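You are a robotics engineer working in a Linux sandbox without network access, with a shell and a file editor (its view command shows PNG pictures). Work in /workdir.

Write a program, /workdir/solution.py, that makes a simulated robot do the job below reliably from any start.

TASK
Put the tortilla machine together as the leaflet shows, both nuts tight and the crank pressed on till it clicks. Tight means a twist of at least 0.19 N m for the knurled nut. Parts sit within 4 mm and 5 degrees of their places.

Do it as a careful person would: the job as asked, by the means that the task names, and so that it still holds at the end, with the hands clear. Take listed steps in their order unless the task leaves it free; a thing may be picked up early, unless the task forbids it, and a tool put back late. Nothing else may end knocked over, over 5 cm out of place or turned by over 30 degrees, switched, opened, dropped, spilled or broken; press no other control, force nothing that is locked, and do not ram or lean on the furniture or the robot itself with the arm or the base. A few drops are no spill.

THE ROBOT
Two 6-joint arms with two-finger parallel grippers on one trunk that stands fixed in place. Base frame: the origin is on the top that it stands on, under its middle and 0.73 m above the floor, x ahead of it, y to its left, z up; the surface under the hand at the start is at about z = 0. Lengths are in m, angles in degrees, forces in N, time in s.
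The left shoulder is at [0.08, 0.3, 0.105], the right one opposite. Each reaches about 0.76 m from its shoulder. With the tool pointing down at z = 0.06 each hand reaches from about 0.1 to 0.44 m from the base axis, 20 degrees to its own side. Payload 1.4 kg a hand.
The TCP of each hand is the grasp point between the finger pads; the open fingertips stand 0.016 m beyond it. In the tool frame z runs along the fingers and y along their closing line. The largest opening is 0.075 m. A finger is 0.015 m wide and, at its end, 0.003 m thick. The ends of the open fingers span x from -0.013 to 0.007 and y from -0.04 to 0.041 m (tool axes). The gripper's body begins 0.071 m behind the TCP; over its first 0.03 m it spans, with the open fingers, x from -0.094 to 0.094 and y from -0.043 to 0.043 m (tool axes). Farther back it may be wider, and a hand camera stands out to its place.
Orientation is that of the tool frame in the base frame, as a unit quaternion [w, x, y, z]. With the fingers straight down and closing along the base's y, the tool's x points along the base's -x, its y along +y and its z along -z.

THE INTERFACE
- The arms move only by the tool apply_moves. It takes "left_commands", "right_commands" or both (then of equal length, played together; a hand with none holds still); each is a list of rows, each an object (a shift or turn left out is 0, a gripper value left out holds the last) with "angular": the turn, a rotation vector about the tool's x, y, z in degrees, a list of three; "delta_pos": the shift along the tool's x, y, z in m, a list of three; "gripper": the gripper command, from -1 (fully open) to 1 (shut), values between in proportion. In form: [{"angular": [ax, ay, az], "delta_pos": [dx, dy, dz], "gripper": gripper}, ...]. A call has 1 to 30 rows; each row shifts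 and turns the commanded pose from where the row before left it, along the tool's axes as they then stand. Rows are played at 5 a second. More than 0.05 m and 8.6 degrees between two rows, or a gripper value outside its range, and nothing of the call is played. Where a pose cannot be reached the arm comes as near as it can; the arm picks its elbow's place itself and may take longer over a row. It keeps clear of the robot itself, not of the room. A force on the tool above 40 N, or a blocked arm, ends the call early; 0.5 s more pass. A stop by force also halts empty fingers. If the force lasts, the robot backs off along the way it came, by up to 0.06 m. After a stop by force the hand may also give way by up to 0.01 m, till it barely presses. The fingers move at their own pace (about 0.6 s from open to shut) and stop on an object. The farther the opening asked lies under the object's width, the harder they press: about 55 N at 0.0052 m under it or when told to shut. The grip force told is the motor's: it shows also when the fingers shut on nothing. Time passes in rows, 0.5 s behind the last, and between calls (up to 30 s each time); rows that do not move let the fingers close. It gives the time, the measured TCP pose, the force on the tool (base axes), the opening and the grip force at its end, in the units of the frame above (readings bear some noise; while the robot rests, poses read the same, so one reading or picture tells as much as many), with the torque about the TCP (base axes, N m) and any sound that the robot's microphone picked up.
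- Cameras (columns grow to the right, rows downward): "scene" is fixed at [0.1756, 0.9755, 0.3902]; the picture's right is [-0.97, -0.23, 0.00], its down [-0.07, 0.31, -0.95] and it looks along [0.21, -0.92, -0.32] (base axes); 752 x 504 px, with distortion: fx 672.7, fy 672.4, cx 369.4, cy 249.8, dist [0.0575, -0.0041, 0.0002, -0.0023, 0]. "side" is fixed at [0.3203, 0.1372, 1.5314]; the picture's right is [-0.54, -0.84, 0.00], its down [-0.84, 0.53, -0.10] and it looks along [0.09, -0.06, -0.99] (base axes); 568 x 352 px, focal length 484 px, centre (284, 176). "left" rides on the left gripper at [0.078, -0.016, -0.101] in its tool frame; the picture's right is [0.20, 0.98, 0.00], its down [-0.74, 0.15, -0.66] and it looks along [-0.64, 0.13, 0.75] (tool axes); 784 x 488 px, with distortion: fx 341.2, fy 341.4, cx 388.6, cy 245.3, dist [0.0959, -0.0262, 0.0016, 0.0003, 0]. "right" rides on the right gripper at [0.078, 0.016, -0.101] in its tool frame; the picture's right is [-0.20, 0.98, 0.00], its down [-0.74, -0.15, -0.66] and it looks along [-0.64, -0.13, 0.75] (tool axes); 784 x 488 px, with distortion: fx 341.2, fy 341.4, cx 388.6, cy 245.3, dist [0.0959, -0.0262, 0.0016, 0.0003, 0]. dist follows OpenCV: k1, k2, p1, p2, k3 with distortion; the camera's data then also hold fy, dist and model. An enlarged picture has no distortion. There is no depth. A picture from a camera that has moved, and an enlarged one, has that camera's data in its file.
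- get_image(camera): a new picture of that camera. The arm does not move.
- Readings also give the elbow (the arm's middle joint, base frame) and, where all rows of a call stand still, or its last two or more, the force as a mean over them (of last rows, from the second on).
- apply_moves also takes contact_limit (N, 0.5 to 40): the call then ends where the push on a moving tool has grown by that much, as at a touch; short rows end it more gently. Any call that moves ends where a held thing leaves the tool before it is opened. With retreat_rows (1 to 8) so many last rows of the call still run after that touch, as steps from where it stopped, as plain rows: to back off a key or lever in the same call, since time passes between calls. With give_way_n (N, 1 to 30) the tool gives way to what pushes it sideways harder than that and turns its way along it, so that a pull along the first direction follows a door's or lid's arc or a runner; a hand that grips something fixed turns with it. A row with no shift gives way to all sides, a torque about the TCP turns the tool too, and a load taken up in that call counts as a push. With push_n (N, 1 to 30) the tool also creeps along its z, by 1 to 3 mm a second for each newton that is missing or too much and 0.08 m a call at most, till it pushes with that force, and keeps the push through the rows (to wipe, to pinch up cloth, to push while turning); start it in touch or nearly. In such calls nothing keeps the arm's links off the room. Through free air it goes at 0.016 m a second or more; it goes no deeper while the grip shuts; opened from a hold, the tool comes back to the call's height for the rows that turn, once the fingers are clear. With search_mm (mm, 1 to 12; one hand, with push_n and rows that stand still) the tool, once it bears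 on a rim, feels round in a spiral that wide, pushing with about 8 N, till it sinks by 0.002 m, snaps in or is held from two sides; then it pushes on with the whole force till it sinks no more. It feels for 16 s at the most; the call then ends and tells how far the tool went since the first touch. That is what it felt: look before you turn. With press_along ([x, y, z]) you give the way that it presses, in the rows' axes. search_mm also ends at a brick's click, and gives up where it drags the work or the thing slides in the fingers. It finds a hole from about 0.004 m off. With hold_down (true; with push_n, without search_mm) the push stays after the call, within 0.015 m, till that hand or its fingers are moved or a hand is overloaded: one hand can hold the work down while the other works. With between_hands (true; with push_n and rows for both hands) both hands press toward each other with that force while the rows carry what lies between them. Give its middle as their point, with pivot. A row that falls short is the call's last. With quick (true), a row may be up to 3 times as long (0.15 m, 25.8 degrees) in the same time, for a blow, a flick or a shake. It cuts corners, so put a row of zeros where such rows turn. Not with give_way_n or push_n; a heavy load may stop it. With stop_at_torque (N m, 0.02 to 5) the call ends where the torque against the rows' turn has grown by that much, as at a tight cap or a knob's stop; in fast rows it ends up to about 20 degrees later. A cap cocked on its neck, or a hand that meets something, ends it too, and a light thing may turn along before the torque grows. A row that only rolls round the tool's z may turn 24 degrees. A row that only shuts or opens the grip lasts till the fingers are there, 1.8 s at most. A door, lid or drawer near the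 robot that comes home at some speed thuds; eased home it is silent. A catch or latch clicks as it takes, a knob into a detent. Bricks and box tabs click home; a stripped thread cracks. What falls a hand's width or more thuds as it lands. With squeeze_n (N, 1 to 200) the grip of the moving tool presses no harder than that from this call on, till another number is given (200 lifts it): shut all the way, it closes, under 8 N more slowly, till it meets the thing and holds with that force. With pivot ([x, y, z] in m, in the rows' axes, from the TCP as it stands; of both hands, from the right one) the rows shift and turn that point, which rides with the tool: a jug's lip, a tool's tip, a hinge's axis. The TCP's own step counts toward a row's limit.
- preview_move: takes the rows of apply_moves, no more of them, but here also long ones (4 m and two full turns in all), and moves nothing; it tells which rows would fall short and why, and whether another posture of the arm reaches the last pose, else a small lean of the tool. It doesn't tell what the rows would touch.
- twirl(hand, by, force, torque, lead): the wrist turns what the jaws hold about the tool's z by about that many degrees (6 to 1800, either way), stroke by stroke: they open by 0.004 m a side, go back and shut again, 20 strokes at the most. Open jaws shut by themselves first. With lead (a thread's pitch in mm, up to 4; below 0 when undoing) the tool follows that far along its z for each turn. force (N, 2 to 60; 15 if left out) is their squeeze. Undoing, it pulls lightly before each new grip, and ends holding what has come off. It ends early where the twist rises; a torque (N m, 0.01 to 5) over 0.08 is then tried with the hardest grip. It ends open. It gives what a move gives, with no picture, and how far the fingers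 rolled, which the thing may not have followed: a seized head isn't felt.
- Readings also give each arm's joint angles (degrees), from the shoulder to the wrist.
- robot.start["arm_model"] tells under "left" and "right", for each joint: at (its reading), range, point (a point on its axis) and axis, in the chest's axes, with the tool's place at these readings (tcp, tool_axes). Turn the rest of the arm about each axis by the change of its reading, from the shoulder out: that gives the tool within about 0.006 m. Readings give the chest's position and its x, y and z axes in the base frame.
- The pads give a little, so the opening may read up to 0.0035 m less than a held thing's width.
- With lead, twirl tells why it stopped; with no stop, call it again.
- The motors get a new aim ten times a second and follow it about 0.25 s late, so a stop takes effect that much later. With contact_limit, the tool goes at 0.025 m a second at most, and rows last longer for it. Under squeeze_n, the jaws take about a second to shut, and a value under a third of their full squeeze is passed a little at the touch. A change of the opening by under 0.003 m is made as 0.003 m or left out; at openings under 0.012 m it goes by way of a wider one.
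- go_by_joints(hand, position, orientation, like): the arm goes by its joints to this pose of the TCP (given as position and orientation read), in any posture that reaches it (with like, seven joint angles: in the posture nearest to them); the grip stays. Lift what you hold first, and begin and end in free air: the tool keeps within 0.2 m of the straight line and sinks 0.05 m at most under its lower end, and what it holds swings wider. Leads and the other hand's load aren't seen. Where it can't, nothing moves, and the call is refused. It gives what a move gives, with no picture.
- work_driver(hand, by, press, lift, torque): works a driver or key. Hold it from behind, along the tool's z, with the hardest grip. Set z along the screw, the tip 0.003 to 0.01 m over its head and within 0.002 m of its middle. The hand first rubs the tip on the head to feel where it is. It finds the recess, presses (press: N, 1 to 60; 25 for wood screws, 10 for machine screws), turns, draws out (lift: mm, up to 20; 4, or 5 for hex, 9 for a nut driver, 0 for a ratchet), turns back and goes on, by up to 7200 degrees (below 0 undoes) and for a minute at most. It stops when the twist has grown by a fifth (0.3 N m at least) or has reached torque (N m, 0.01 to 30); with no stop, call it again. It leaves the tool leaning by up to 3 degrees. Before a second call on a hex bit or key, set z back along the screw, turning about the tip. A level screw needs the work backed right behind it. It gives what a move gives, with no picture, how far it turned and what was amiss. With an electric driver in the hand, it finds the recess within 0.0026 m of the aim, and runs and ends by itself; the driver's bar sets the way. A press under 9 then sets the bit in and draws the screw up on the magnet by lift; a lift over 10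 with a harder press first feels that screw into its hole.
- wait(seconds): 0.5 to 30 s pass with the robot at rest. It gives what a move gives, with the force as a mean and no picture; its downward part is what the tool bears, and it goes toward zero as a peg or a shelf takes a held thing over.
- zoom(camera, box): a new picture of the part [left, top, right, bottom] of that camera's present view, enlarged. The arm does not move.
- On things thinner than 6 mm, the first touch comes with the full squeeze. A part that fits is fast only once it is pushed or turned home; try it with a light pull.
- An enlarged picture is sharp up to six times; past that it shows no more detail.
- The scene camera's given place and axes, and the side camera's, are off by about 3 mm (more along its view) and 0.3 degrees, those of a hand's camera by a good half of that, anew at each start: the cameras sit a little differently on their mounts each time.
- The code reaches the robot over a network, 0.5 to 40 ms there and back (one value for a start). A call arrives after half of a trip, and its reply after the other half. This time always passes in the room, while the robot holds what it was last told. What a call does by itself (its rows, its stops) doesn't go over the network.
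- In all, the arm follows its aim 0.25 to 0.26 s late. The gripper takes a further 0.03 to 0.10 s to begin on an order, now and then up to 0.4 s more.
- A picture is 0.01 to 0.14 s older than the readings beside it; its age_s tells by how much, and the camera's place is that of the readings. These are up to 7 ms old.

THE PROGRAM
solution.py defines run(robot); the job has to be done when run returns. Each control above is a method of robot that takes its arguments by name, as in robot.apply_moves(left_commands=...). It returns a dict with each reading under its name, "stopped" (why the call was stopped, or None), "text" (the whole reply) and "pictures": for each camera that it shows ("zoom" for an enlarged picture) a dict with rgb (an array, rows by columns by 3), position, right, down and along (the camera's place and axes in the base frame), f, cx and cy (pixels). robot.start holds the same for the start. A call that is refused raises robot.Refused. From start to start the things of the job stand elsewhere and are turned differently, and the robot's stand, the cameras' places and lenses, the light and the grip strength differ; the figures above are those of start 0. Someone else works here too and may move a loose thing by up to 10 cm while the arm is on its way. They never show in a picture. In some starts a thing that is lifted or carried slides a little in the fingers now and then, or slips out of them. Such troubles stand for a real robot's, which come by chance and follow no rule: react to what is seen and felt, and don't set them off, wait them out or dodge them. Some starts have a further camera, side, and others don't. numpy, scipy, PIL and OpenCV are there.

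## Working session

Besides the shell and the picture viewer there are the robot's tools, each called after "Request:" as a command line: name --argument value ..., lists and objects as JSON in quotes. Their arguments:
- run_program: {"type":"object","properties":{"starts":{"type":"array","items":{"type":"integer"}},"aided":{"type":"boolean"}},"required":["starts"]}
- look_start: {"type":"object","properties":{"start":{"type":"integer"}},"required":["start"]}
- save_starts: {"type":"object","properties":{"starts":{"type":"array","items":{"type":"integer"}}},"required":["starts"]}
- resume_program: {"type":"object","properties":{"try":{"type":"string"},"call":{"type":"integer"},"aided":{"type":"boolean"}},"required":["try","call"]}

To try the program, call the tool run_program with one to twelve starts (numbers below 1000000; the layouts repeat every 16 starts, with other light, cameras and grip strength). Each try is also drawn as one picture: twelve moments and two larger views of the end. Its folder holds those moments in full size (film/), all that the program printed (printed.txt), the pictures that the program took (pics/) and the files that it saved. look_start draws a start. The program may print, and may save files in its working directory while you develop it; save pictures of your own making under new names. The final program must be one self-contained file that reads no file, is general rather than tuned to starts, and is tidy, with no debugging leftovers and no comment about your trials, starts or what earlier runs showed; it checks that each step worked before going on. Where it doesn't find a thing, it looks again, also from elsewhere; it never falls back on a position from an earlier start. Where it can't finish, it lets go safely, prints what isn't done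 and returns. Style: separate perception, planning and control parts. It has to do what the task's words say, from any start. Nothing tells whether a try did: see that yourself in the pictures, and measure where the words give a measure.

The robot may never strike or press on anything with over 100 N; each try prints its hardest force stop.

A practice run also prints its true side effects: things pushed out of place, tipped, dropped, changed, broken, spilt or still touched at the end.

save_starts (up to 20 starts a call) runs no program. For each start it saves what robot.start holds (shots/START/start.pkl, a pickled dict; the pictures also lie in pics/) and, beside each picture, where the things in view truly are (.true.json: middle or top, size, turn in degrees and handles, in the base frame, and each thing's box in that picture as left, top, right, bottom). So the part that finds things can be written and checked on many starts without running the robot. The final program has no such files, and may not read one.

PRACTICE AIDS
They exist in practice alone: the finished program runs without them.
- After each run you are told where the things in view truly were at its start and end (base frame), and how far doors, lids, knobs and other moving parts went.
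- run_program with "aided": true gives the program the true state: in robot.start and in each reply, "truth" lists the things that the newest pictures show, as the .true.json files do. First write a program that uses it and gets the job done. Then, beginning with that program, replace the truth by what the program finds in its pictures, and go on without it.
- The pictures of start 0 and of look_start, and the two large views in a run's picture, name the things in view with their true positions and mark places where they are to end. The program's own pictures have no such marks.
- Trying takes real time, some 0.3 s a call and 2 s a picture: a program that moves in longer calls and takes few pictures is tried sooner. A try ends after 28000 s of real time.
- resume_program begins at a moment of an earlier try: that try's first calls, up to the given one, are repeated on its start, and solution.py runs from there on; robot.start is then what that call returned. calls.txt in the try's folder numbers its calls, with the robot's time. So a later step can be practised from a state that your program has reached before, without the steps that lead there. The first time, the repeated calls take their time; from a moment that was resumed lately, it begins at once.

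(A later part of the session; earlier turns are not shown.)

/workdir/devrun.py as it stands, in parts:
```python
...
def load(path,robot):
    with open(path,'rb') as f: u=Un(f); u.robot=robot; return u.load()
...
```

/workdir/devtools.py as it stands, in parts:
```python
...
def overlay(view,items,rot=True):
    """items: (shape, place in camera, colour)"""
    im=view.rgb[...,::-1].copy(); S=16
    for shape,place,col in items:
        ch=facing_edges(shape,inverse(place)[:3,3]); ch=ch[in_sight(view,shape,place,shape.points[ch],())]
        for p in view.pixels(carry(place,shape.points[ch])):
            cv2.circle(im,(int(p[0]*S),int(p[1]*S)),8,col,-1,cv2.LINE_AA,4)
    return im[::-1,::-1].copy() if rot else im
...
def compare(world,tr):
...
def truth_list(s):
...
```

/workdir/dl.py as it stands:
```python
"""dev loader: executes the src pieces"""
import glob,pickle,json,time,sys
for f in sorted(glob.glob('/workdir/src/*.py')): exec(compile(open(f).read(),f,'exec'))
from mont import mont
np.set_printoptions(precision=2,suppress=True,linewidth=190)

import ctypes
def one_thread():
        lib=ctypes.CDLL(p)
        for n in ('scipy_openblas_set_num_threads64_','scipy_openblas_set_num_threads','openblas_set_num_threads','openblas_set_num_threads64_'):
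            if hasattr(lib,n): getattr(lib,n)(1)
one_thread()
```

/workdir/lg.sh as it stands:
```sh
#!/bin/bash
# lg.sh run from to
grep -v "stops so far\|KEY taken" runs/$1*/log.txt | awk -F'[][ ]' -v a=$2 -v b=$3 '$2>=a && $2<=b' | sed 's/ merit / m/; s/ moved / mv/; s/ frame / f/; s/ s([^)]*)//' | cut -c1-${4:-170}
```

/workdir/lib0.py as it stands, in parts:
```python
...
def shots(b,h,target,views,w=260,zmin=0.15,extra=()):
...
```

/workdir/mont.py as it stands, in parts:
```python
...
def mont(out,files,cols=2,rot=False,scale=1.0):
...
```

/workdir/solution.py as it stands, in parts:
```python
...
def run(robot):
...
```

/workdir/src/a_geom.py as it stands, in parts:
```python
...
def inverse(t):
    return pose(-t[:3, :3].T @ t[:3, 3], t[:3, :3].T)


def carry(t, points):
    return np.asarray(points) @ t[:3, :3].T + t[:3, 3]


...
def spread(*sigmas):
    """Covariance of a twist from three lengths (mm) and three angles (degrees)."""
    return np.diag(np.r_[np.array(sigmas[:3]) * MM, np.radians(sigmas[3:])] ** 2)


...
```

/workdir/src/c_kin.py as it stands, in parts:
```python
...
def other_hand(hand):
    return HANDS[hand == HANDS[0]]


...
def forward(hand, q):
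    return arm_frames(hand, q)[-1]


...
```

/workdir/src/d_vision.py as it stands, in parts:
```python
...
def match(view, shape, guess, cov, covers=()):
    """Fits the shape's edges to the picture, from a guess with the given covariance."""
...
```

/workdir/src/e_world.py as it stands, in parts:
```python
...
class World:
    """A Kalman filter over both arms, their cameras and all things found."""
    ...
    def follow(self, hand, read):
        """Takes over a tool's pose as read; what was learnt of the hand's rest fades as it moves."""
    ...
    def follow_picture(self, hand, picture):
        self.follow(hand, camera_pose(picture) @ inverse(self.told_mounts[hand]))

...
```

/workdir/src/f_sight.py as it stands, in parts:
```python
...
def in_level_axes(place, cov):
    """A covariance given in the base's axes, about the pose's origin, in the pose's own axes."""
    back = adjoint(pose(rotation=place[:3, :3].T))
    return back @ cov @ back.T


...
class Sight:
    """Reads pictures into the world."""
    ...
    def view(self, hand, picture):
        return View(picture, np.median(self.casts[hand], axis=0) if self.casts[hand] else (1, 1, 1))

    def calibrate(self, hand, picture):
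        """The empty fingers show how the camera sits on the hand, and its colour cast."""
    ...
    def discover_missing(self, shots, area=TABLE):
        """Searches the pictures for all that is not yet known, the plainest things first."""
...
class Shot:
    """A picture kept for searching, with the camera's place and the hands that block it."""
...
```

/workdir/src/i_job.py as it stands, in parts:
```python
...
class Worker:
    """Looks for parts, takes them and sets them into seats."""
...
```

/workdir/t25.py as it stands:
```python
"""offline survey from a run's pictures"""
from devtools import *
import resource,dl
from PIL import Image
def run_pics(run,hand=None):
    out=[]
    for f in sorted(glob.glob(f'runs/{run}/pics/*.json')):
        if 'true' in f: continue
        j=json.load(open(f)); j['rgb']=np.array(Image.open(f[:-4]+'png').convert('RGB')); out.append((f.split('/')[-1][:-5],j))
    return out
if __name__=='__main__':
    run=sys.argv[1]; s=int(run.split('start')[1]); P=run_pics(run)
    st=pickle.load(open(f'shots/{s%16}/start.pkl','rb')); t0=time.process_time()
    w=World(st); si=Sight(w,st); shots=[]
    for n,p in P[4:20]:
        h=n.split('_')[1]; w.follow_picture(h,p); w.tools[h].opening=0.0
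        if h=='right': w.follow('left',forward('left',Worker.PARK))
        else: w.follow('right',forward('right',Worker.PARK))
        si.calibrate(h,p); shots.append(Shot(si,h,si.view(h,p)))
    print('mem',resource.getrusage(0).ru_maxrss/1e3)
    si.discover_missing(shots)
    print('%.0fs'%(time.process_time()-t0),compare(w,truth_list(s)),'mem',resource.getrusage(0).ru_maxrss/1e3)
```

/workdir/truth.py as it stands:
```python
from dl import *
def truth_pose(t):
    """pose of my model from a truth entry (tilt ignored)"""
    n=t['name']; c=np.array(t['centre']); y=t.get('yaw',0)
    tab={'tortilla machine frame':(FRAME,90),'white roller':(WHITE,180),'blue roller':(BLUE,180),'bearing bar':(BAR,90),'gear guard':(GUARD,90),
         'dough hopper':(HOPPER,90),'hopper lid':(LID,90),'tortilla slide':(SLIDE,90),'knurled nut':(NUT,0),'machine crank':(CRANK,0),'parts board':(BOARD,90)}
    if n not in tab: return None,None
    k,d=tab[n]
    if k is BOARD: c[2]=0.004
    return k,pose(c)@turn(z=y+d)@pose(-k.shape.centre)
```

View /workdir/v/a.jpg

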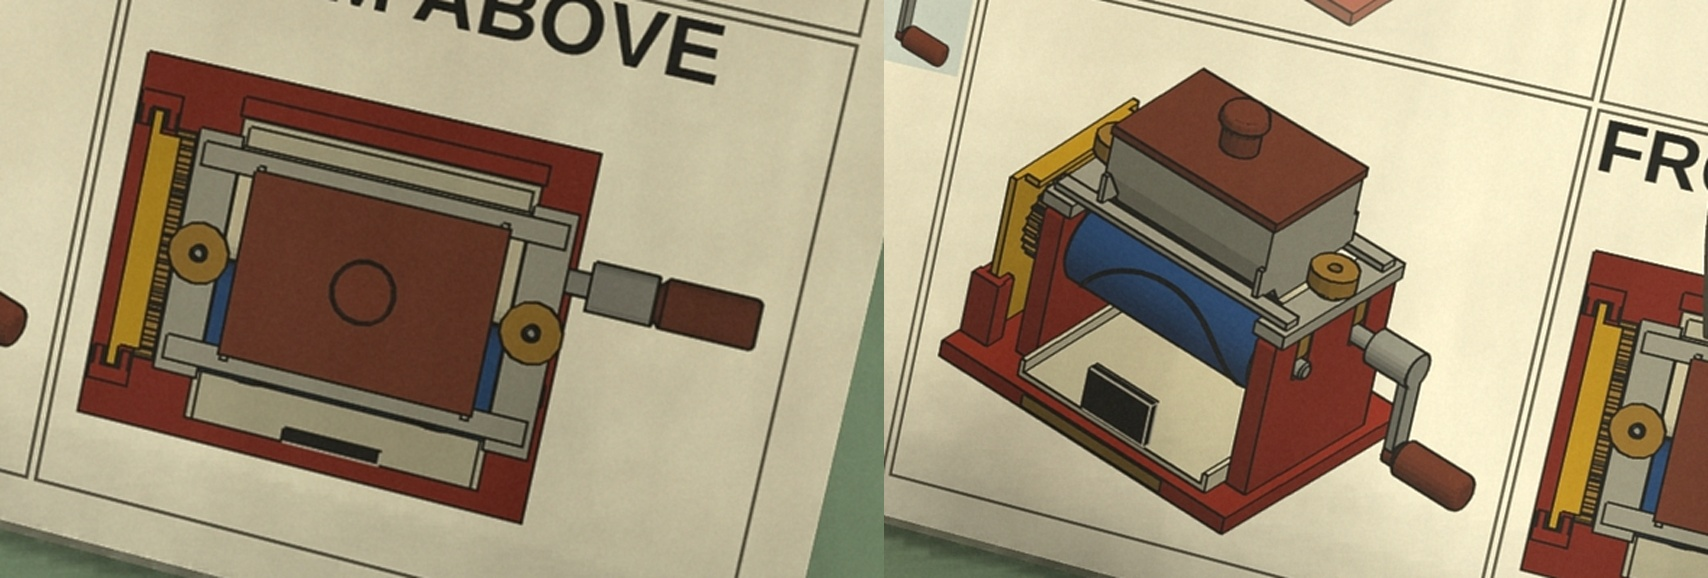

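```bash
cd /workdir && ./lg.sh 022_start2 55 130 190; ls runs/022_start2/ov | tr '\n' ' '; cat t26.py t27.py | head -60
```

```text
[56 109s]  look l white roller m0.52  mv(-0.0 -0.4 0.0|-0.0 0.2 0.0) at (24.0 -0.3 109.5|0.0 0.4 -0.0) f0.75
[63 116s]  lower 31.0->-1.0: 1.1 [-0. -1.  0.]
[65 117s]  look l white roller m0.60  mv(0.3 -0.1 -0.5|0.1 0.1 0.1) at (24.0 -0.6 80.6|0.1 0.1 -0.0) f0.67
[68 120s]  look l white roller m0.88  mv(-0.0 -0.1 0.1|-0.2 0.4 -0.0) at (24.0 -0.7 80.6|-0.1 0.5 -0.1) f0.68
[68 120s] == checkpoint white cpu 57 mem 595
[72 135s]  look r crank m0.63  mv(0.5 -0.1 -0.9|0.0 -0.3 -0.0) at (-27.1 -353.1 18.5|0.6 -0.7 4.5) f-0.00
[74 136s]  look r crank m0.61  mv(0.2 -0.0 -0.0|-0.0 0.3 0.1) at (-26.9 -353.1 18.4|0.5 -0.5 4.6) f-0.00
[74 136s] approach crank right c2.4 rel0.0 w20.0 (52.2 -46.0 10.5|-127.3 127.3 0.0)
[78 143s]  fingers r 0.0 -> 18.8 F 52.2
[80 145s]  look r crank m0.65  mv(0.5 0.6 1.6|-0.2 1.3 0.3) at (-27.5 -352.8 47.4|0.4 1.1 5.0) f-0.00
[82 149s]  look r crank m0.60  mv(-3.1 -3.1 1.5|-0.4 0.5 0.4) at (17.5 -120.4 78.7|-1.0 -15.0 0.6) f0.83
[86 155s]  look r crank m0.62  mv(-2.4 1.1 -0.4|-0.2 -0.1 -0.2) at (22.1 -104.3 77.1|-0.4 -14.9 -0.3) f0.77
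[89 159s]  look r crank m0.61  mv(-0.2 -0.1 0.3|-0.2 0.1 -0.0) at (24.8 -105.1 76.7|0.1 -14.6 0.4) f0.78
[91 161s]  look r crank m0.61  mv(0.7 -0.5 0.9|-0.0 -0.0 -0.0) at (25.8 -105.8 80.2|-0.0 -14.8 0.5) f0.76
[93 164s]  lower 17.0->-1.0: 13.4 [ -4. -10.  -3.]
[96 173s]  wiggle False
[98 174s]  look r crank m0.62  mv(0.3 -0.5 0.1|-0.1 -0.0 -0.0) at (26.9 -102.1 81.2|-1.2 -15.0 0.3) f0.76
[100 178s]  lookout True [10. -2. 95. 68. 75. 30.]
[103 182s]  look r crank m0.61  mv(-0.4 -0.3 0.3|-0.1 0.0 0.0) at (25.2 -105.5 79.5|-0.2 -14.9 0.7) f0.76
[104 182s]  look l crank m0.00 NOT TAKEN mv(-0.0 0.0 0.0|-0.0 -0.0 0.0) at (25.2 -105.5 79.5|-0.2 -14.9 0.7) f0.76
[106 184s]  lower 17.0->-1.0: 12.6 [-0. -2. -0.]
[109 193s]  wiggle False
[111 194s]  look r crank m0.62  mv(1.0 -0.9 0.4|-0.1 -0.1 -0.1) at (24.7 -103.1 78.8|-1.4 -14.4 0.5) f0.79
[115 199s]  look r crank m0.62  mv(-0.5 -0.2 0.9|-0.1 0.1 0.1) at (25.2 -105.1 80.5|0.1 -14.8 0.8) f0.79
[116 199s]  look l crank m0.00 NOT TAKEN mv(0.0 0.0 0.0|-0.0 -0.0 0.0) at (25.2 -105.1 80.5|0.1 -14.8 0.8) f0.74
[118 202s]  lower 17.0->-1.0: 13.5 [-3. -8. -2.]
[121 210s]  wiggle False
[123 211s]  look r crank m0.59  mv(0.3 -0.3 -0.3|-0.0 -0.0 -0.0) at (26.8 -102.6 77.5|-1.1 -14.8 0.6) f0.77
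[127 216s]  look r crank m0.61  mv(-0.2 -0.0 0.5|-0.1 0.0 0.1) at (24.5 -103.9 80.8|0.3 -14.9 0.9) f0.77
[128 216s]  look l crank m0.00 NOT TAKEN mv(-0.0 0.0 0.0|-0.0 -0.0 -0.0) at (24.5 -103.9 80.8|0.3 -14.9 0.9) f0.74
[130 219s]  lower 17.0->-1.0: 13.8 [-5. -9. -3.]
0004.jpg 0006.jpg 0008.jpg 0010.jpg 0012.jpg 0014.jpg 0016.jpg 0018.jpg 0020.jpg 0022.jpg 0024.jpg 0026.jpg 0028.jpg 0030.jpg 0032.jpg 0034.jpg 0036.jpg 0038.jpg 0040.jpg 0042.jpg 0047.jpg 0049.jpg 0053.jpg 0056.jpg 0065.jpg 0068.jpg 0072.jpg 0074.jpg 0080.jpg 0082.jpg 0086.jpg 0089.jpg 0091.jpg 0098.jpg 0103.jpg 0104.jpg 0111.jpg 0115.jpg 0116.jpg 0123.jpg 0127.jpg 0128.jpg 0135.jpg from t25 import *
ims=[]
for s in (2,4,6,9):
    P=run_pics('021_start%d'%s); fy=[t for t in truth_list(s) if 'frame' in t['name']][0]['centre'][1]
    st=pickle.load(open(f'shots/{s%16}/start.pkl','rb')); w=World(st); si=Sight(w,st)
    for n,p in P[5:]:
        w.follow_picture('right',p); w.tools['right'].opening=0; w.rack=None; si.calibrate('right',p); t0=time.time()
        sh=Shot(si,'right',si.view('right',p)); si.discover_rack(sh); f,sc=si.last
        print(s,n,'%.1fs'%(time.time()-t0),'sup %.2f len %.0f'%(f.support,f.length),sc,None if w.rack is None else ((w.rack[:2,3]-[0.856,fy-0.368])*1e3).round(),np.degrees(to_twist(sh.camera@f.place)[3:]))
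        ims.append(overlay(sh.view,[(RACK.shape,f.place,(0,255,0))]))
mont('v/a.jpg',ims,3,scale=0.7)
from devtools import *
W=Shape([box((-30, 74), (-35, 35), (-35, 35)), turned(2,[(-30,29),(95,29)],centre=(74,0))]); WP=np.vstack([W.points,W.spots])
FA=Shape([tapered([((0,60),(-35,35),-35),((0,245),(-30,30),30),((0,245),(-30,30),90)])]); FP=np.vstack([FA.points,FA.spots])
def clear(q,R):
    F=arm_frames('right',q); out=[]
    for P in (carry(F[2],WP),carry(F[4],hand_points(0.075)[0]),carry(F[1],FP)): out.append(-RACK.shape.depth(carry(inverse(R),P)).max())
    return np.array(out)*1e3
for s in range(16):
    st=pickle.load(open(f'shots/{s}/start.pkl','rb')); fy=[t for t in truth_list(s) if 'frame' in t['name']][0]['centre'][1]
    R=shift(0.856,fy-0.368); q=joints_for('right',read_pose(st,'right'))
    a=np.r_[q[0],-2,88,82,90,0]
    T=forward('right',q); b=joints_for('right',shift(-0.1,0,0.01)@T)
    print(s,fy,q.round(),clear(q,R).round(),'old',np.min([clear(x,R) for x in np.linspace(q,a,20)],0).round(),np.min([clear(x,R) for x in np.linspace(a,Worker.PARK,20)],0).round(),'back',np.min([clear(x,R) for x in np.linspace(q,b,20)],0).round(),
      'outlooks',np.min([clear(x,R) for x in Worker.OUTLOOKS],0).round(), 'left',joints_for('left',read_pose(st,'left')).round())
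for q in ([0,-35,105,50,90,0],[0,-40,115,50,90,0],[0,-45,120,50,90,0],[0,-50,130,45,90,0]):
    F=arm_frames('right',np.array(q,float)); print(q,[f[:3,3].round(3) for f in F[1:]],carry(F[4],[[0.078,0,-0.101]]).round(3))
```

```bash
cd /workdir && python - <<'E'
import cv2,numpy as np
r='runs/022_start2'
ims=[]
for n in (91,98):
    a=cv2.imread(f'{r}/ov/{n:04d}.jpg'); b=cv2.imread(f'{r}/pics/{n:03d}_right.png')
    ims.append(np.hstack([cv2.resize(np.clip(x[90:330,150:450]*1.6,0,255).astype(np.uint8),None,fx=2.6,fy=2.6,interpolation=cv2.INTER_CUBIC) for x in (a,b)]))
cv2.imwrite('v/a.jpg',np.vstack(ims))
E
tail -5 runs/022_start2/printed.txt
```

```text
[ WARN:0@0.010] global loadsave.cpp:275 findDecoder imread_('runs/022_start2/pics/091_right.png'): can't open/read file: check file path/integrity
Traceback (most recent call last):
  File "<stdin>", line 6, in <module>
TypeError: 'NoneType' object is not subscriptable
```

View /workdir/v/a.jpg

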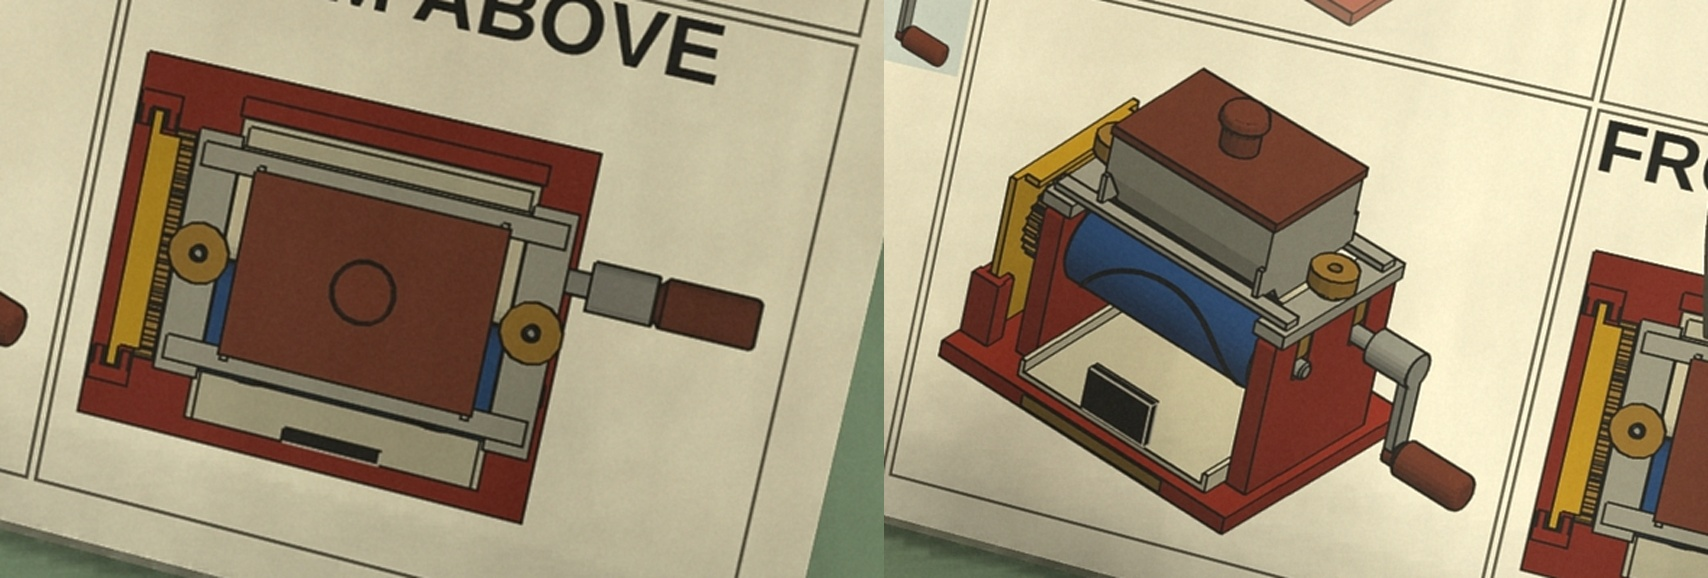

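```bash
cd /workdir && ls runs/022_start2/pics/*.png | tail -22 | tr '\n' ' '; python - <<'E'
import cv2,numpy as np,glob
r='runs/022_start2'
ims=[]
for n in (91,98,115,123):
    a=cv2.imread(f'{r}/ov/{n:04d}.jpg')
    ims.append(cv2.resize(np.clip(a[90:330,150:450]*1.6,0,255).astype(np.uint8),None,fx=2.4,fy=2.4,interpolation=cv2.INTER_CUBIC))
cv2.imwrite('v/a.jpg',np.vstack([np.hstack(ims[:2]),np.hstack(ims[2:])]))
E
```

```text
runs/022_start2/pics/059_left.png runs/022_start2/pics/064_left.png runs/022_start2/pics/067_left.png runs/022_start2/pics/078_left.png runs/022_start2/pics/081_left.png runs/022_start2/pics/087_right.png runs/022_start2/pics/089_right.png runs/022_start2/pics/096_right.png runs/022_start2/pics/099_right.png runs/022_start2/pics/103_right.png runs/022_start2/pics/107_right.png runs/022_start2/pics/109_right.png runs/022_start2/pics/117_right.png runs/022_start2/pics/123_right.png runs/022_start2/pics/124_left.png runs/022_start2/pics/132_right.png runs/022_start2/pics/136_right.png runs/022_start2/pics/137_left.png runs/022_start2/pics/146_right.png runs/022_start2/pics/150_right.png runs/022_start2/pics/151_left.png runs/022_start2/pics/159_right.png 
```

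View /workdir/v/a.jpg

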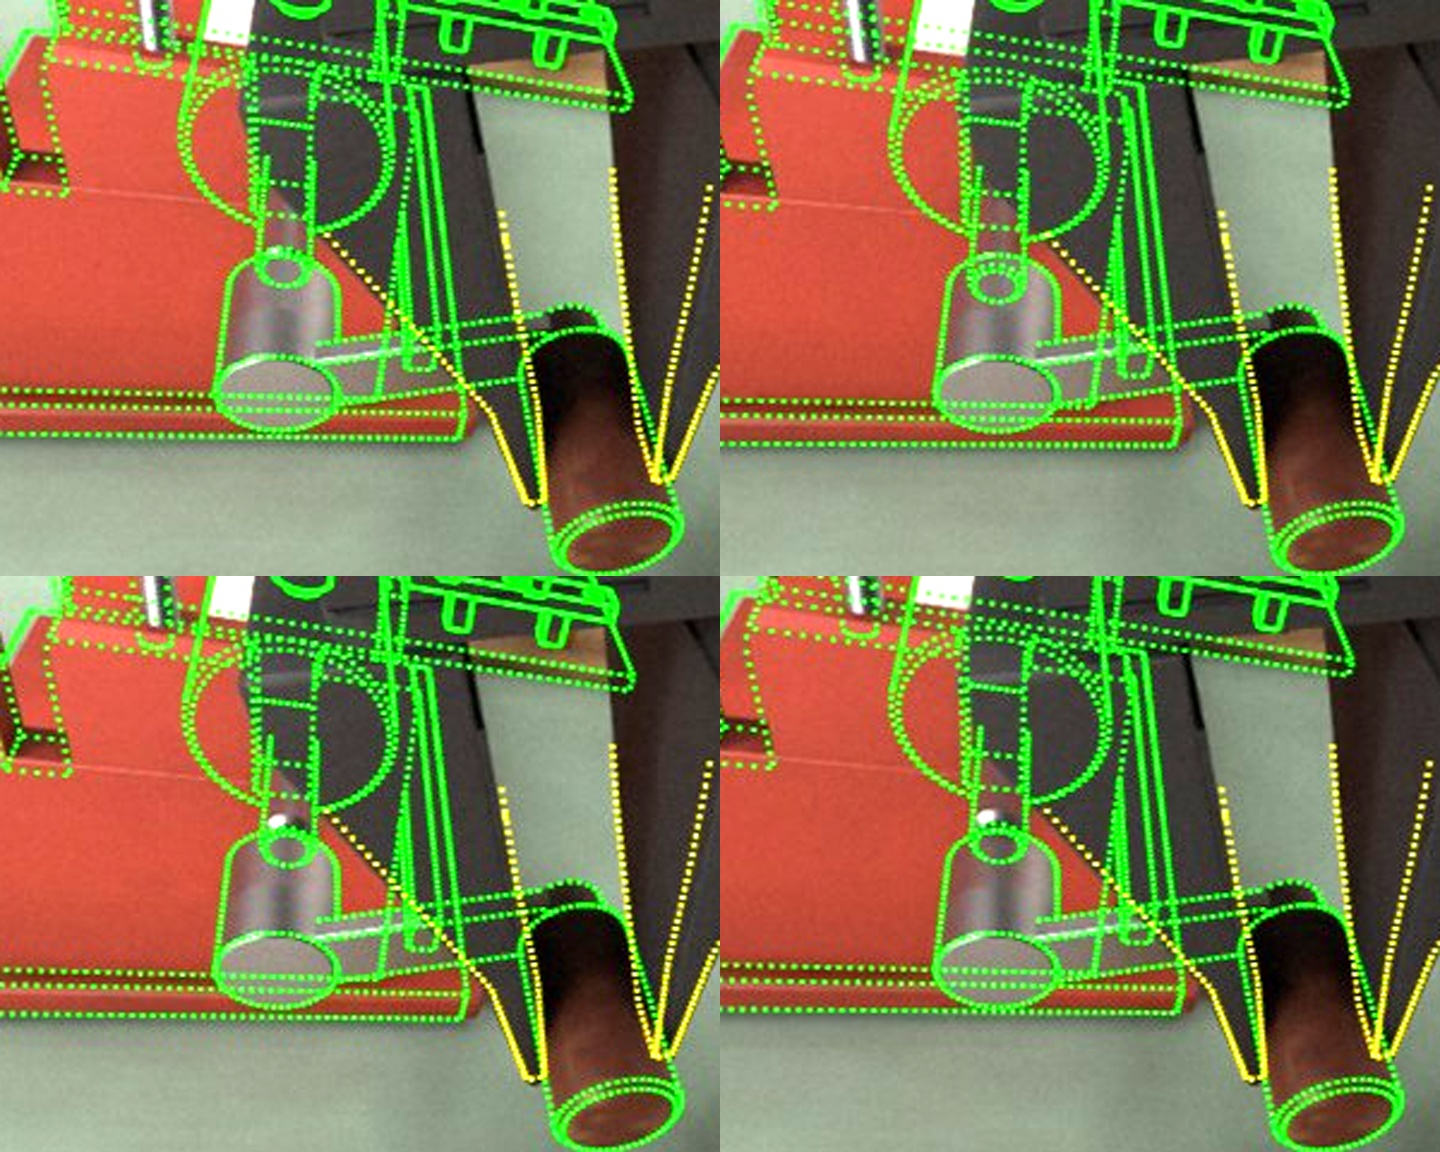

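```bash
cd /workdir && cat t25.py; cat devtools.py | head -80; cat t14.py; for s in 2 4 6; do grep survey runs/022_start$s/log.txt | head -1; done; nproc; free -g
```

```text
"""offline survey from a run's pictures"""
from devtools import *
import resource,dl
from PIL import Image
def run_pics(run,hand=None):
    out=[]
    for f in sorted(glob.glob(f'runs/{run}/pics/*.json')):
        if 'true' in f: continue
        j=json.load(open(f)); j['rgb']=np.array(Image.open(f[:-4]+'png').convert('RGB')); out.append((f.split('/')[-1][:-5],j))
    return out
if __name__=='__main__':
    run=sys.argv[1]; s=int(run.split('start')[1]); P=run_pics(run)
    st=pickle.load(open(f'shots/{s%16}/start.pkl','rb')); t0=time.process_time()
    w=World(st); si=Sight(w,st); shots=[]
    for n,p in P[4:20]:
        h=n.split('_')[1]; w.follow_picture(h,p); w.tools[h].opening=0.0
        if h=='right': w.follow('left',forward('left',Worker.PARK))
        else: w.follow('right',forward('right',Worker.PARK))
        si.calibrate(h,p); shots.append(Shot(si,h,si.view(h,p)))
    print('mem',resource.getrusage(0).ru_maxrss/1e3)
    si.discover_missing(shots)
    print('%.0fs'%(time.process_time()-t0),compare(w,truth_list(s)),'mem',resource.getrusage(0).ru_maxrss/1e3)
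from truth import *
def overlay(view,items,rot=True):
    """items: (shape, place in camera, colour)"""
    im=view.rgb[...,::-1].copy(); S=16
    for shape,place,col in items:
        ch=facing_edges(shape,inverse(place)[:3,3]); ch=ch[in_sight(view,shape,place,shape.points[ch],())]
        for p in view.pixels(carry(place,shape.points[ch])):
            cv2.circle(im,(int(p[0]*S),int(p[1]*S)),8,col,-1,cv2.LINE_AA,4)
    return im[::-1,::-1].copy() if rot else im
def world_overlay(world,hand,view):
    back=inverse(world.cameras[hand].pose)
    return overlay(view,[(t.kind.shape,back@t.pose,(0,255,0)) for t in world.things]+[(gripper_shape(world.tools[hand].opening),back@world.tools[hand].pose,(0,255,255))])
def compare(world,tr):
    items=[truth_pose(t) for t in tr]; out=[]
    for k,T in items:
        if k is None: continue
        c=[t for t in world.all(k)]
        if not c: out.append('%s MISSING'%k.name); continue
        d=lambda t:carry(t.pose,k.shape.centre)-carry(T,k.shape.centre)
        t=min(c,key=lambda t:np.linalg.norm(d(t)))
        out.append('%s %s %.0f'%(k.name.split()[-1] if 'roller' not in k.name else k.name[:4],(d(t)*1e3).round().astype(int),gap(nearest_twin(k,T,t.pose),t.pose)[1])+(' !!!' if np.linalg.norm(d(t))>0.015 else ''))
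    return '; '.join(out)
def truth_list(s):
    T={}
    for f in glob.glob(f'/workdir/shots/{s%16}/pics/*.true.json'):
        j=json.load(open(f)); j=j['things'] if isinstance(j,dict) else j
        for t in j:
            if 'centre' in t: T[t['name'],tuple(t['centre'])]=t
    out=list(T.values())
    if s%16==14 and sum(t['name']=='knurled nut' for t in out)<2: out.append({'name':'knurled nut','centre':[0.289,0.1,0.016],'yaw':0})
    return out
def survey_log(s): return pickle.load(open(glob.glob(f'/workdir/runs/01[45]_start{s}/log.pkl')[0],'rb'))
from devtools import *
def truth_world(s):
    st=pickle.load(open(f'shots/{s}/start.pkl','rb')); w=World(st)
    for t in truth_list(s):
        k,T=truth_pose(t)
        if k is None: continue
        if k is BAR and t.get('tilt',0)>3: T=shift(z=0.004)@T
        if k is NUT and t.get('tilt',0)>3: T=pose(t['centre'])@turn(x=57)@pose(-k.shape.centre)
        th=w.add(k,T,World.FLOOR)
        if k in STANDS: w.add(STANDS[k],T,World.FLOOR)
    w.rack=shift(0.856,w.all(FRAME)[0].pose[1,3]+0.0125-0.368)
    for h in HANDS: w.tools[h].q=np.array([-30,-8,92,83,90,0.])
    return w
def report(w,th,seat,g,t0,paths=False):
    frame=w.all(FRAME)[0]; t1=time.time()
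    tool=w.tools[g.hand]; P=th.pose@g.grip.place; Q=seat.pose(frame,g.variant)@g.grip.place; sp=Space(w,g.hand,without=[th])
    qa,qb=tool.joints_at(P),tool.joints_at(Q)
    info='room %.1f %.1f over %.0f'%(sp.room(qa,g.grip.width+.014)*1e3,sp.room(tool.joints_at(pose(seat.way_out*g.release)@Q),g.grip.width+.004)*1e3,sp.overreach(qa)*1e3)
    n=''
    if paths:
        L=taking_poses(tool,th.pose,g.grip.place[None])[0,3]
        th.parent,th.place=tool,inverse(g.grip.place)
        try: n=len(Space(w,g.hand,th).path(tool.joints_at(L),tool.joints_at(pose(seat.way_out*seat.stops[0])@Q),g.grip.width))
        except Trouble: n='NOPATH'
    th.parent,th.place=None,seat.pose(frame,g.variant,g.release if seat.kind in (SLIDE,CRANK) else 0)
    print('  %-12s %s c%.1f rel%.1f w%.0f at'%(seat.name,g.hand[0],g.cost,g.release*1e3,g.grip.width*1e3),(g.grip.place[:3,3]*1e3).round().astype(int),'z',P[:3,2].round(1),Q[:3,2].round(1),'sl %d %d'%(slack(qa),slack(qb)),info,n,'%.0fs'%(t1-t0))
if __name__=='__main__':
  only=[a for a in sys.argv[1:] if not a.isdigit()]
  for s in [int(a) for a in sys.argv[1:] if a.isdigit()]:
    w=truth_world(s); frame=w.all(FRAME)[0]; used=[]; print('start',s)
    for seat in leaflet():
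        t0=time.time(); ths=[t for t in w.all(seat.kind) if t not in used]
        if only and not any(o in seat.name for o in only): ths[0].place=seat.pose(frame,np.eye(4)); used.append(ths[0]); continue
        g,th=min([(choose_grasp(w,t,seat),t) for t in ths],key=lambda e:e[0].cost if e[0] else 99); used.append(th)
        if (g is None or g.cost>8) and seat.kind is not GUARD:
            lb=lay_by(w,th); g1=choose_grasp(w,th,lb)
            if g1: print('   direct',g and round(g.cost,1),'via',(lb.pose(frame,g1.variant)[:2,3]*1e3).round(),round(heading(lb.pose(frame,g1.variant)))); report(w,th,lb,g1,t0); g=choose_grasp(w,th,seat)
        if g is None: print('  ',seat.name,'NONE'); th.place=seat.pose(frame,np.eye(4)); continue
        report(w,th,seat,g,t0,True)
        if seat.kind in (SLIDE,CRANK):
            t0=time.time()
            if seat.kind is SLIDE: s2=Seat('push',SLIDE,at(-3.3,0,11.8),(30,),way_out=-EX); pk=pokes(SLIDE,(-61.8,0,17),EX,0)
            else: s2=Seat('press',CRANK,at(SLOT_X,-79,AXLE_Z),(10,),way_out=-EY,variants=[(turn(y=90),0)]); pk=pokes(CRANK,(0,-26,0),EY,28); th.place=s2.pose(frame,turn(y=90),0.01)
            g=choose_grasp(w,th,s2,pk)
            if g is None: print('   push NONE',len(pk))
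            else: report(w,th,s2,g,t0)
[38 50s] survey 161s frame [ 6 -2 -1] 0; whit [ 4 -1  1] 1; blue [  4 -11   2] 1; bar [5 0 0] 0; bar [ 5 -1  0] 0; guard [5 0 0] 1; hopper [ 8 -3 -1] 0; lid [11 -5 -2] 8; slide [ 6 -2  1] 0; nut [ 5 -1 -1] 0; nut [ 5 -1 -3] 0; crank [ 7 -4  1] 1; board [ 8 -4  0] 0; board [ 4 -1  0] 0 rack [17. -9.] 0.36 [0.43 0.43 0.4 ]
[38 49s] survey 164s frame [-1  1 -1] 0; whit [-5  3  2] 1; blue [-4  2  3] 1; bar [-3  3  0] 2; bar [-2  2 -1] 3; guard [-4  4  0] 1; hopper [-2  0  0] 0; lid [ 0 -2  0] 0; slide [-2  0  1] 0; nut [-3  3  0] 0; nut [-3  2 -1] 0; crank [-1 -1  0] 1; board [-3  3  0] 0; board [-1 -1  0] 0 rack [ 0. 10.] 0.30 [0.47 0.46 0.44]
[38 50s] survey 171s frame [ 3 -3 -1] 0; whit [ 0 -2  2] 1; blue [ 0 -2  3] 1; bar [ 3 -2  0] 1; bar [ 4 -3  0] 10; guard [ 1 -1  1] 0; hopper [ 6 -4 -4] 2; lid [ 6 -8 -1] 2; slide [ 3 -5 -1] 1; nut [ 1 -1  1] 0; nut [ 2 -2  0] 0; crank MISSING; board [36 -2  0] 0 !!!; board [ -4 601   0] 8 !!! rack [  2. -10.] 0.24 [0.5  0.5  0.47]
2
               total        used        free      shared  buff/cache   available
Mem:               3           0           3           0           0           3
Swap:              0           0           0
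```

```bash
cd /workdir && cat > t25.py <<'E'
"""offline survey from a run's pictures"""
from devtools import *
import resource,dl
from PIL import Image
def run_pics(run,hand=None):
    out=[]
    for f in sorted(glob.glob(f'runs/{run}/pics/*.json')):
        if 'true' in f: continue
        j=json.load(open(f)); j['rgb']=np.array(Image.open(f[:-4]+'png').convert('RGB')); out.append((f.split('/')[-1][:-5],j))
    return out
def offline(run):
    s=int(run.split('start')[1]); P=run_pics(run); P0=[p for p in P if p[0].startswith('000')]; P=P[len(P0):]
    st=dict(pickle.load(open(f'shots/{s%16}/start.pkl','rb')))
    w=World(st); si=Sight(w,st); shots=[]
    for n,p in P[:18]:
        h=n.split('_')[1]; w.follow_picture(h,p); w.tools[h].opening=0.0
        w.follow(other_hand(h),forward(other_hand(h),Worker.PARK))
        si.calibrate(h,p); shots.append(Shot(si,h,si.view(h,p)))
    return s,w,si,shots
if __name__=='__main__':
    t0=time.process_time(); s,w,si,shots=offline(sys.argv[1]); S=shots[1:9]+shots[10:]
    si.discover_missing(S)
    print('%.0fs'%(time.process_time()-t0),compare(w,truth_list(s)),[(round(e,2),k.name,(p[:3,3]*1e3).round()) for e,k,p in si.hints])
    ims=[overlay(sh.view,[(t.kind.shape,inverse(sh.camera)@t.pose,(0,255,0)) for t in w.things]) for sh in S[8:]]
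    mont('v/a.jpg',ims,3,scale=0.65)
E
cat truth.py | head -30; python t25.py 022_start6
```

```text
from dl import *
def truth_pose(t):
    """pose of my model from a truth entry (tilt ignored)"""
    n=t['name']; c=np.array(t['centre']); y=t.get('yaw',0)
    tab={'tortilla machine frame':(FRAME,90),'white roller':(WHITE,180),'blue roller':(BLUE,180),'bearing bar':(BAR,90),'gear guard':(GUARD,90),
         'dough hopper':(HOPPER,90),'hopper lid':(LID,90),'tortilla slide':(SLIDE,90),'knurled nut':(NUT,0),'machine crank':(CRANK,0),'parts board':(BOARD,90)}
    if n not in tab: return None,None
    k,d=tab[n]
    if k is BOARD: c[2]=0.004
    return k,pose(c)@turn(z=y+d)@pose(-k.shape.centre)
53s frame [0 0 0] 0; whit [-2  2  2] 0; blue [-2  2  3] 1; bar [ 0  1 -1] 1; bar [ 1  0 -1] 10; guard [-1  2  1] 0; hopper [ 3 -1 -4] 2; lid [  9 -12  -7] 1 !!!; slide [ 0 -2 -1] 1; nut [-1  2  0] 0; nut [-1  1  0] 0; crank MISSING; board [32  2  0] 0 !!!; board [ -8 605   0] 8 !!! [(np.float64(0.01), 'crank', array([ 350., -453.,   16.]))]
```

View /workdir/v/a.jpg

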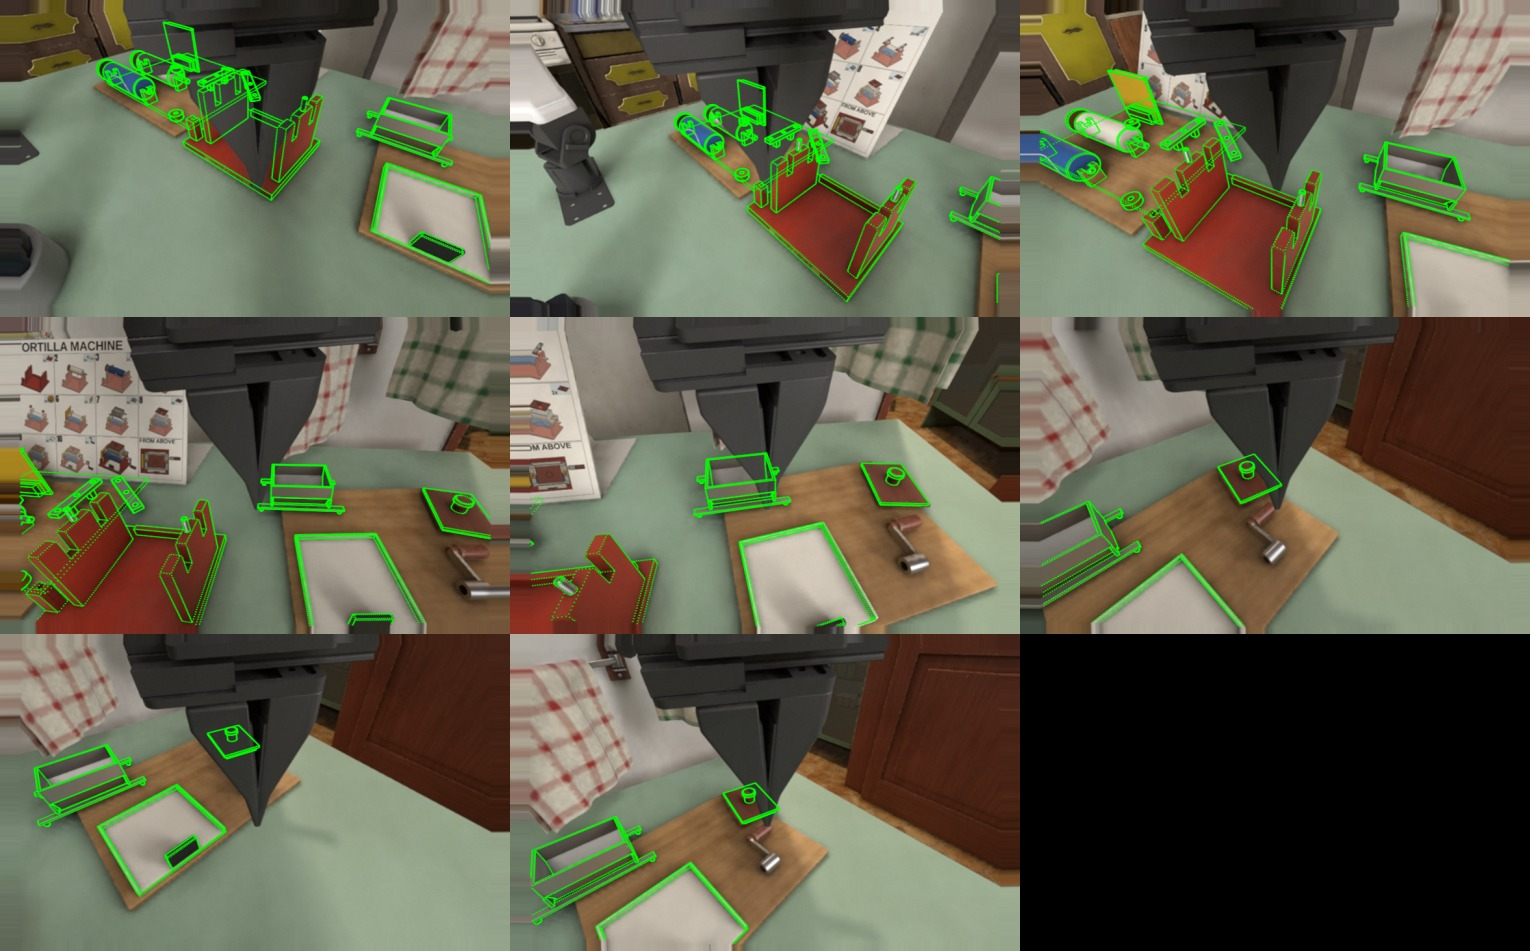

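```bash
cd /workdir && cat > t28.py <<'E'
from t25 import *
s,w,si,shots=offline(sys.argv[1]); S=shots[1:9]+shots[10:]
si.discover_missing(S)
pickle.dump([(sh.camera,sh.doubt) for sh in S],open('v/cams.pkl','wb'))
for h in HANDS: print(h,w.tools[h].bend.round(1),(w.tools[h].offset*1e3).round(), np.median(si.casts[h],axis=0).round(3))
for k,T in [truth_pose(t) for t in truth_list(s)]:
    if k not in (CRANK,BOARD,LID,FRAME,SLIDE): continue
    print(k.name,(T[:3,3]*1e3).round())
    for i,sh in enumerate(S):
        back=inverse(sh.camera); cov=in_level_axes(T,spread(7,7,5,2,2,4))
        f=match(sh.view,k.shape,back@T,cov,sh.hands+[(t.kind.shape,back@t.pose,0.3*MM) for t in w.things if t.kind not in (k,BOARD)])
        if f.length>50: print('   ',i,'m%.2f sup %.2f tint %.2f clut %.2f len %.0f'%(f.merit,f.support,f.tint,f.clutter,f.length),((carry(sh.camera@f.place,k.shape.centre)-carry(T,k.shape.centre))*1e3).round(),np.sqrt(np.diag(sh.doubt)[:3]*1e6).round(1))
E
python t28.py 022_start6
```

```text
left [ 0.4 -0.1 -0.6  5.4  1.  -3.7 -0.2  0.1 -0.3  0.1  0.8] [19. -3. -4.] [1.04 1.02 0.93]
right [ 0.9 -0.5  0.8 -1.9  2.4  2.4  0.5 -0.3  0.3  0.7  0.3] [-3.  0.  4.] [1.03 1.01 0.95]
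frame [325. -68.   1.]
    0 m0.73 sup 0.74 tint 0.73 clut 0.00 len 264 [-1. -3. -1.] [4.  2.4 1.9]
    1 m0.57 sup 0.57 tint 0.85 clut 0.00 len 1269 [ 0. -0. -1.] [3.7 2.1 2.2]
    2 m0.70 sup 0.70 tint 0.92 clut 0.00 len 2617 [-0.  1. -0.] [3.4 2.2 2. ]
    3 m0.68 sup 0.68 tint 0.93 clut 0.00 len 2341 [ 0. -1. -1.] [3.4 2.2 2.5]
    4 m0.70 sup 0.70 tint 0.85 clut 0.00 len 746 [-2.  4.  4.] [3.  2.6 2.4]
    8 m0.58 sup 0.58 tint 0.88 clut 0.00 len 1274 [-0.  0. -1.] [4.  2.1 2.1]
    9 m0.61 sup 0.61 tint 0.95 clut 0.00 len 2707 [-1. -0. -0.] [3.6 1.8 2.4]
    10 m0.61 sup 0.61 tint 0.97 clut 0.00 len 3266 [-1.  0. -0.] [3.3 1.9 2.2]
    11 m0.59 sup 0.59 tint 0.95 clut 0.00 len 2885 [-0.  1. -1.] [3.2 1.9 2.6]
    12 m0.68 sup 0.68 tint 1.00 clut 0.00 len 1347 [ 0.  1. -1.] [2.9 2.3 2.7]
lid [ 488. -516.    8.]
    11 m0.63 sup 0.63 tint 0.97 clut 0.00 len 793 [ 12. -11. -10.] [3.2 1.9 2.6]
    12 m0.65 sup 0.65 tint 0.96 clut 0.00 len 702 [ 5. -8. -3.] [2.9 2.3 2.7]
    13 m0.62 sup 0.62 tint 0.99 clut 0.00 len 471 [ 4. -5. -4.] [3.  2.8 3. ]
    15 m0.69 sup 0.69 tint 1.00 clut 0.00 len 372 [ 8. -5. -6.] [2.9 2.4 3.3]
slide [ 353. -321.    8.]
    1 m0.66 sup 0.74 tint 0.77 clut 0.25 len 135 [-7. -2. -1.] [3.7 2.1 2.2]
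    2 m0.77 sup 0.79 tint 0.88 clut 0.14 len 627 [-5.  0.  1.] [3.4 2.2 2. ]
    8 m0.67 sup 0.67 tint 0.99 clut 0.01 len 1858 [ 0. -2. -0.] [4.  2.1 2.1]
    9 m0.10 sup 0.57 tint 0.05 clut 0.05 len 306 [ 8. 19. -3.] [3.6 1.8 2.4]
    10 m0.68 sup 0.68 tint 0.98 clut 0.02 len 857 [ 8. -2. -2.] [3.3 1.9 2.2]
    11 m0.70 sup 0.70 tint 0.99 clut 0.01 len 1566 [-1. -2.  1.] [3.2 1.9 2.6]
    12 m0.70 sup 0.70 tint 0.97 clut 0.04 len 1491 [-1. -2.  5.] [2.9 2.3 2.7]
    13 m0.75 sup 0.75 tint 1.00 clut 0.02 len 927 [ 2. -2. -4.] [3.  2.8 3. ]
    14 m0.69 sup 0.69 tint 0.99 clut 0.04 len 1775 [ 2. -2. -1.] [2.8 2.9 3. ]
    15 m0.71 sup 0.71 tint 1.00 clut 0.02 len 1048 [ 1. -2. -3.] [2.9 2.4 3.3]
crank [ 348. -449.   18.]
    2 m0.71 sup 0.75 tint 0.87 clut 0.18 len 246 [2. 0. 0.] [3.4 2.2 2. ]
    11 m0.56 sup 0.68 tint 0.89 clut 0.35 len 552 [ 1. -3. -3.] [3.2 1.9 2.6]
    12 m0.52 sup 0.68 tint 0.91 clut 0.43 len 519 [-0. -4. -0.] [2.9 2.3 2.7]
    13 m0.41 sup 0.58 tint 0.87 clut 0.51 len 426 [-0. -2. -1.] [3.  2.8 3. ]
    15 m0.25 sup 0.43 tint 0.66 clut 0.61 len 357 [4. 0. 1.] [2.9 2.4 3.3]
board [380. 215.   0.]
    0 m0.89 sup 0.89 tint 0.86 clut 0.06 len 956 [-1.  3.  4.] [4.  2.4 1.9]
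    1 m0.83 sup 0.83 tint 0.97 clut 0.03 len 650 [ 1. -1. -5.] [3.7 2.1 2.2]
    2 m0.88 sup 0.88 tint 0.98 clut 0.04 len 645 [-2.  1. -1.] [3.4 2.2 2. ]
    3 m0.80 sup 0.80 tint 0.97 clut 0.04 len 729 [-2.  2. -0.] [3.4 2.2 2.5]
    4 m0.91 sup 0.91 tint 0.98 clut 0.07 len 583 [-2.  1.  0.] [3.  2.6 2.4]
    5 m0.86 sup 0.86 tint 0.87 clut 0.02 len 512 [10.  2.  5.] [3.  3.  2.8]
    6 m0.85 sup 0.85 tint 0.94 clut 0.02 len 880 [ 3.  3. -2.] [2.9 3.2 2.6]
    7 m0.86 sup 0.86 tint 0.87 clut 0.05 len 352 [5. 1. 6.] [2.9 2.7 3.1]
    8 m0.55 sup 0.55 tint 0.82 clut 0.08 len 178 [4. 6. 1.] [4.  2.1 2.1]
    9 m0.71 sup 0.73 tint 0.79 clut 0.15 len 400 [ 3. 14.  1.] [3.6 1.8 2.4]
    10 m0.77 sup 0.77 tint 0.97 clut 0.08 len 526 [-1.  4. -2.] [3.3 1.9 2.2]
    11 m0.66 sup 0.66 tint 0.81 clut 0.08 len 257 [13. -4.  4.] [3.2 1.9 2.6]
board [ 420. -388.    0.]
    1 m0.69 sup 0.83 tint 0.60 clut 0.00 len 107 [ 1. -1.  0.] [3.7 2.1 2.2]
    2 m0.79 sup 0.83 tint 0.86 clut 0.17 len 254 [ 0.  4. -8.] [3.4 2.2 2. ]
    3 m0.80 sup 0.84 tint 0.91 clut 0.17 len 79 [ 0. -1.  0.] [3.4 2.2 2.5]
    8 m0.62 sup 0.81 tint 0.55 clut 0.05 len 812 [-8. -2.  7.] [4.  2.1 2.1]
    9 m0.87 sup 0.87 tint 0.89 clut 0.03 len 228 [ 0. -3. -0.] [3.6 1.8 2.4]
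    10 m0.76 sup 0.76 tint 0.97 clut 0.04 len 416 [ 3. -4. -1.] [3.3 1.9 2.2]
    11 m0.87 sup 0.87 tint 0.91 clut 0.08 len 533 [ 2. -1. -2.] [3.2 1.9 2.6]
    12 m0.87 sup 0.87 tint 0.92 clut 0.08 len 846 [-2. -2.  1.] [2.9 2.3 2.7]
    13 m0.83 sup 0.83 tint 0.92 clut 0.04 len 700 [-1. -3. -0.] [3.  2.8 3. ]
    14 m0.68 sup 0.68 tint 0.98 clut 0.02 len 875 [ 2. -2. -2.] [2.8 2.9 3. ]
    15 m0.70 sup 0.70 tint 0.90 clut 0.06 len 714 [-0. -3. -2.] [2.9 2.4 3.3]
```

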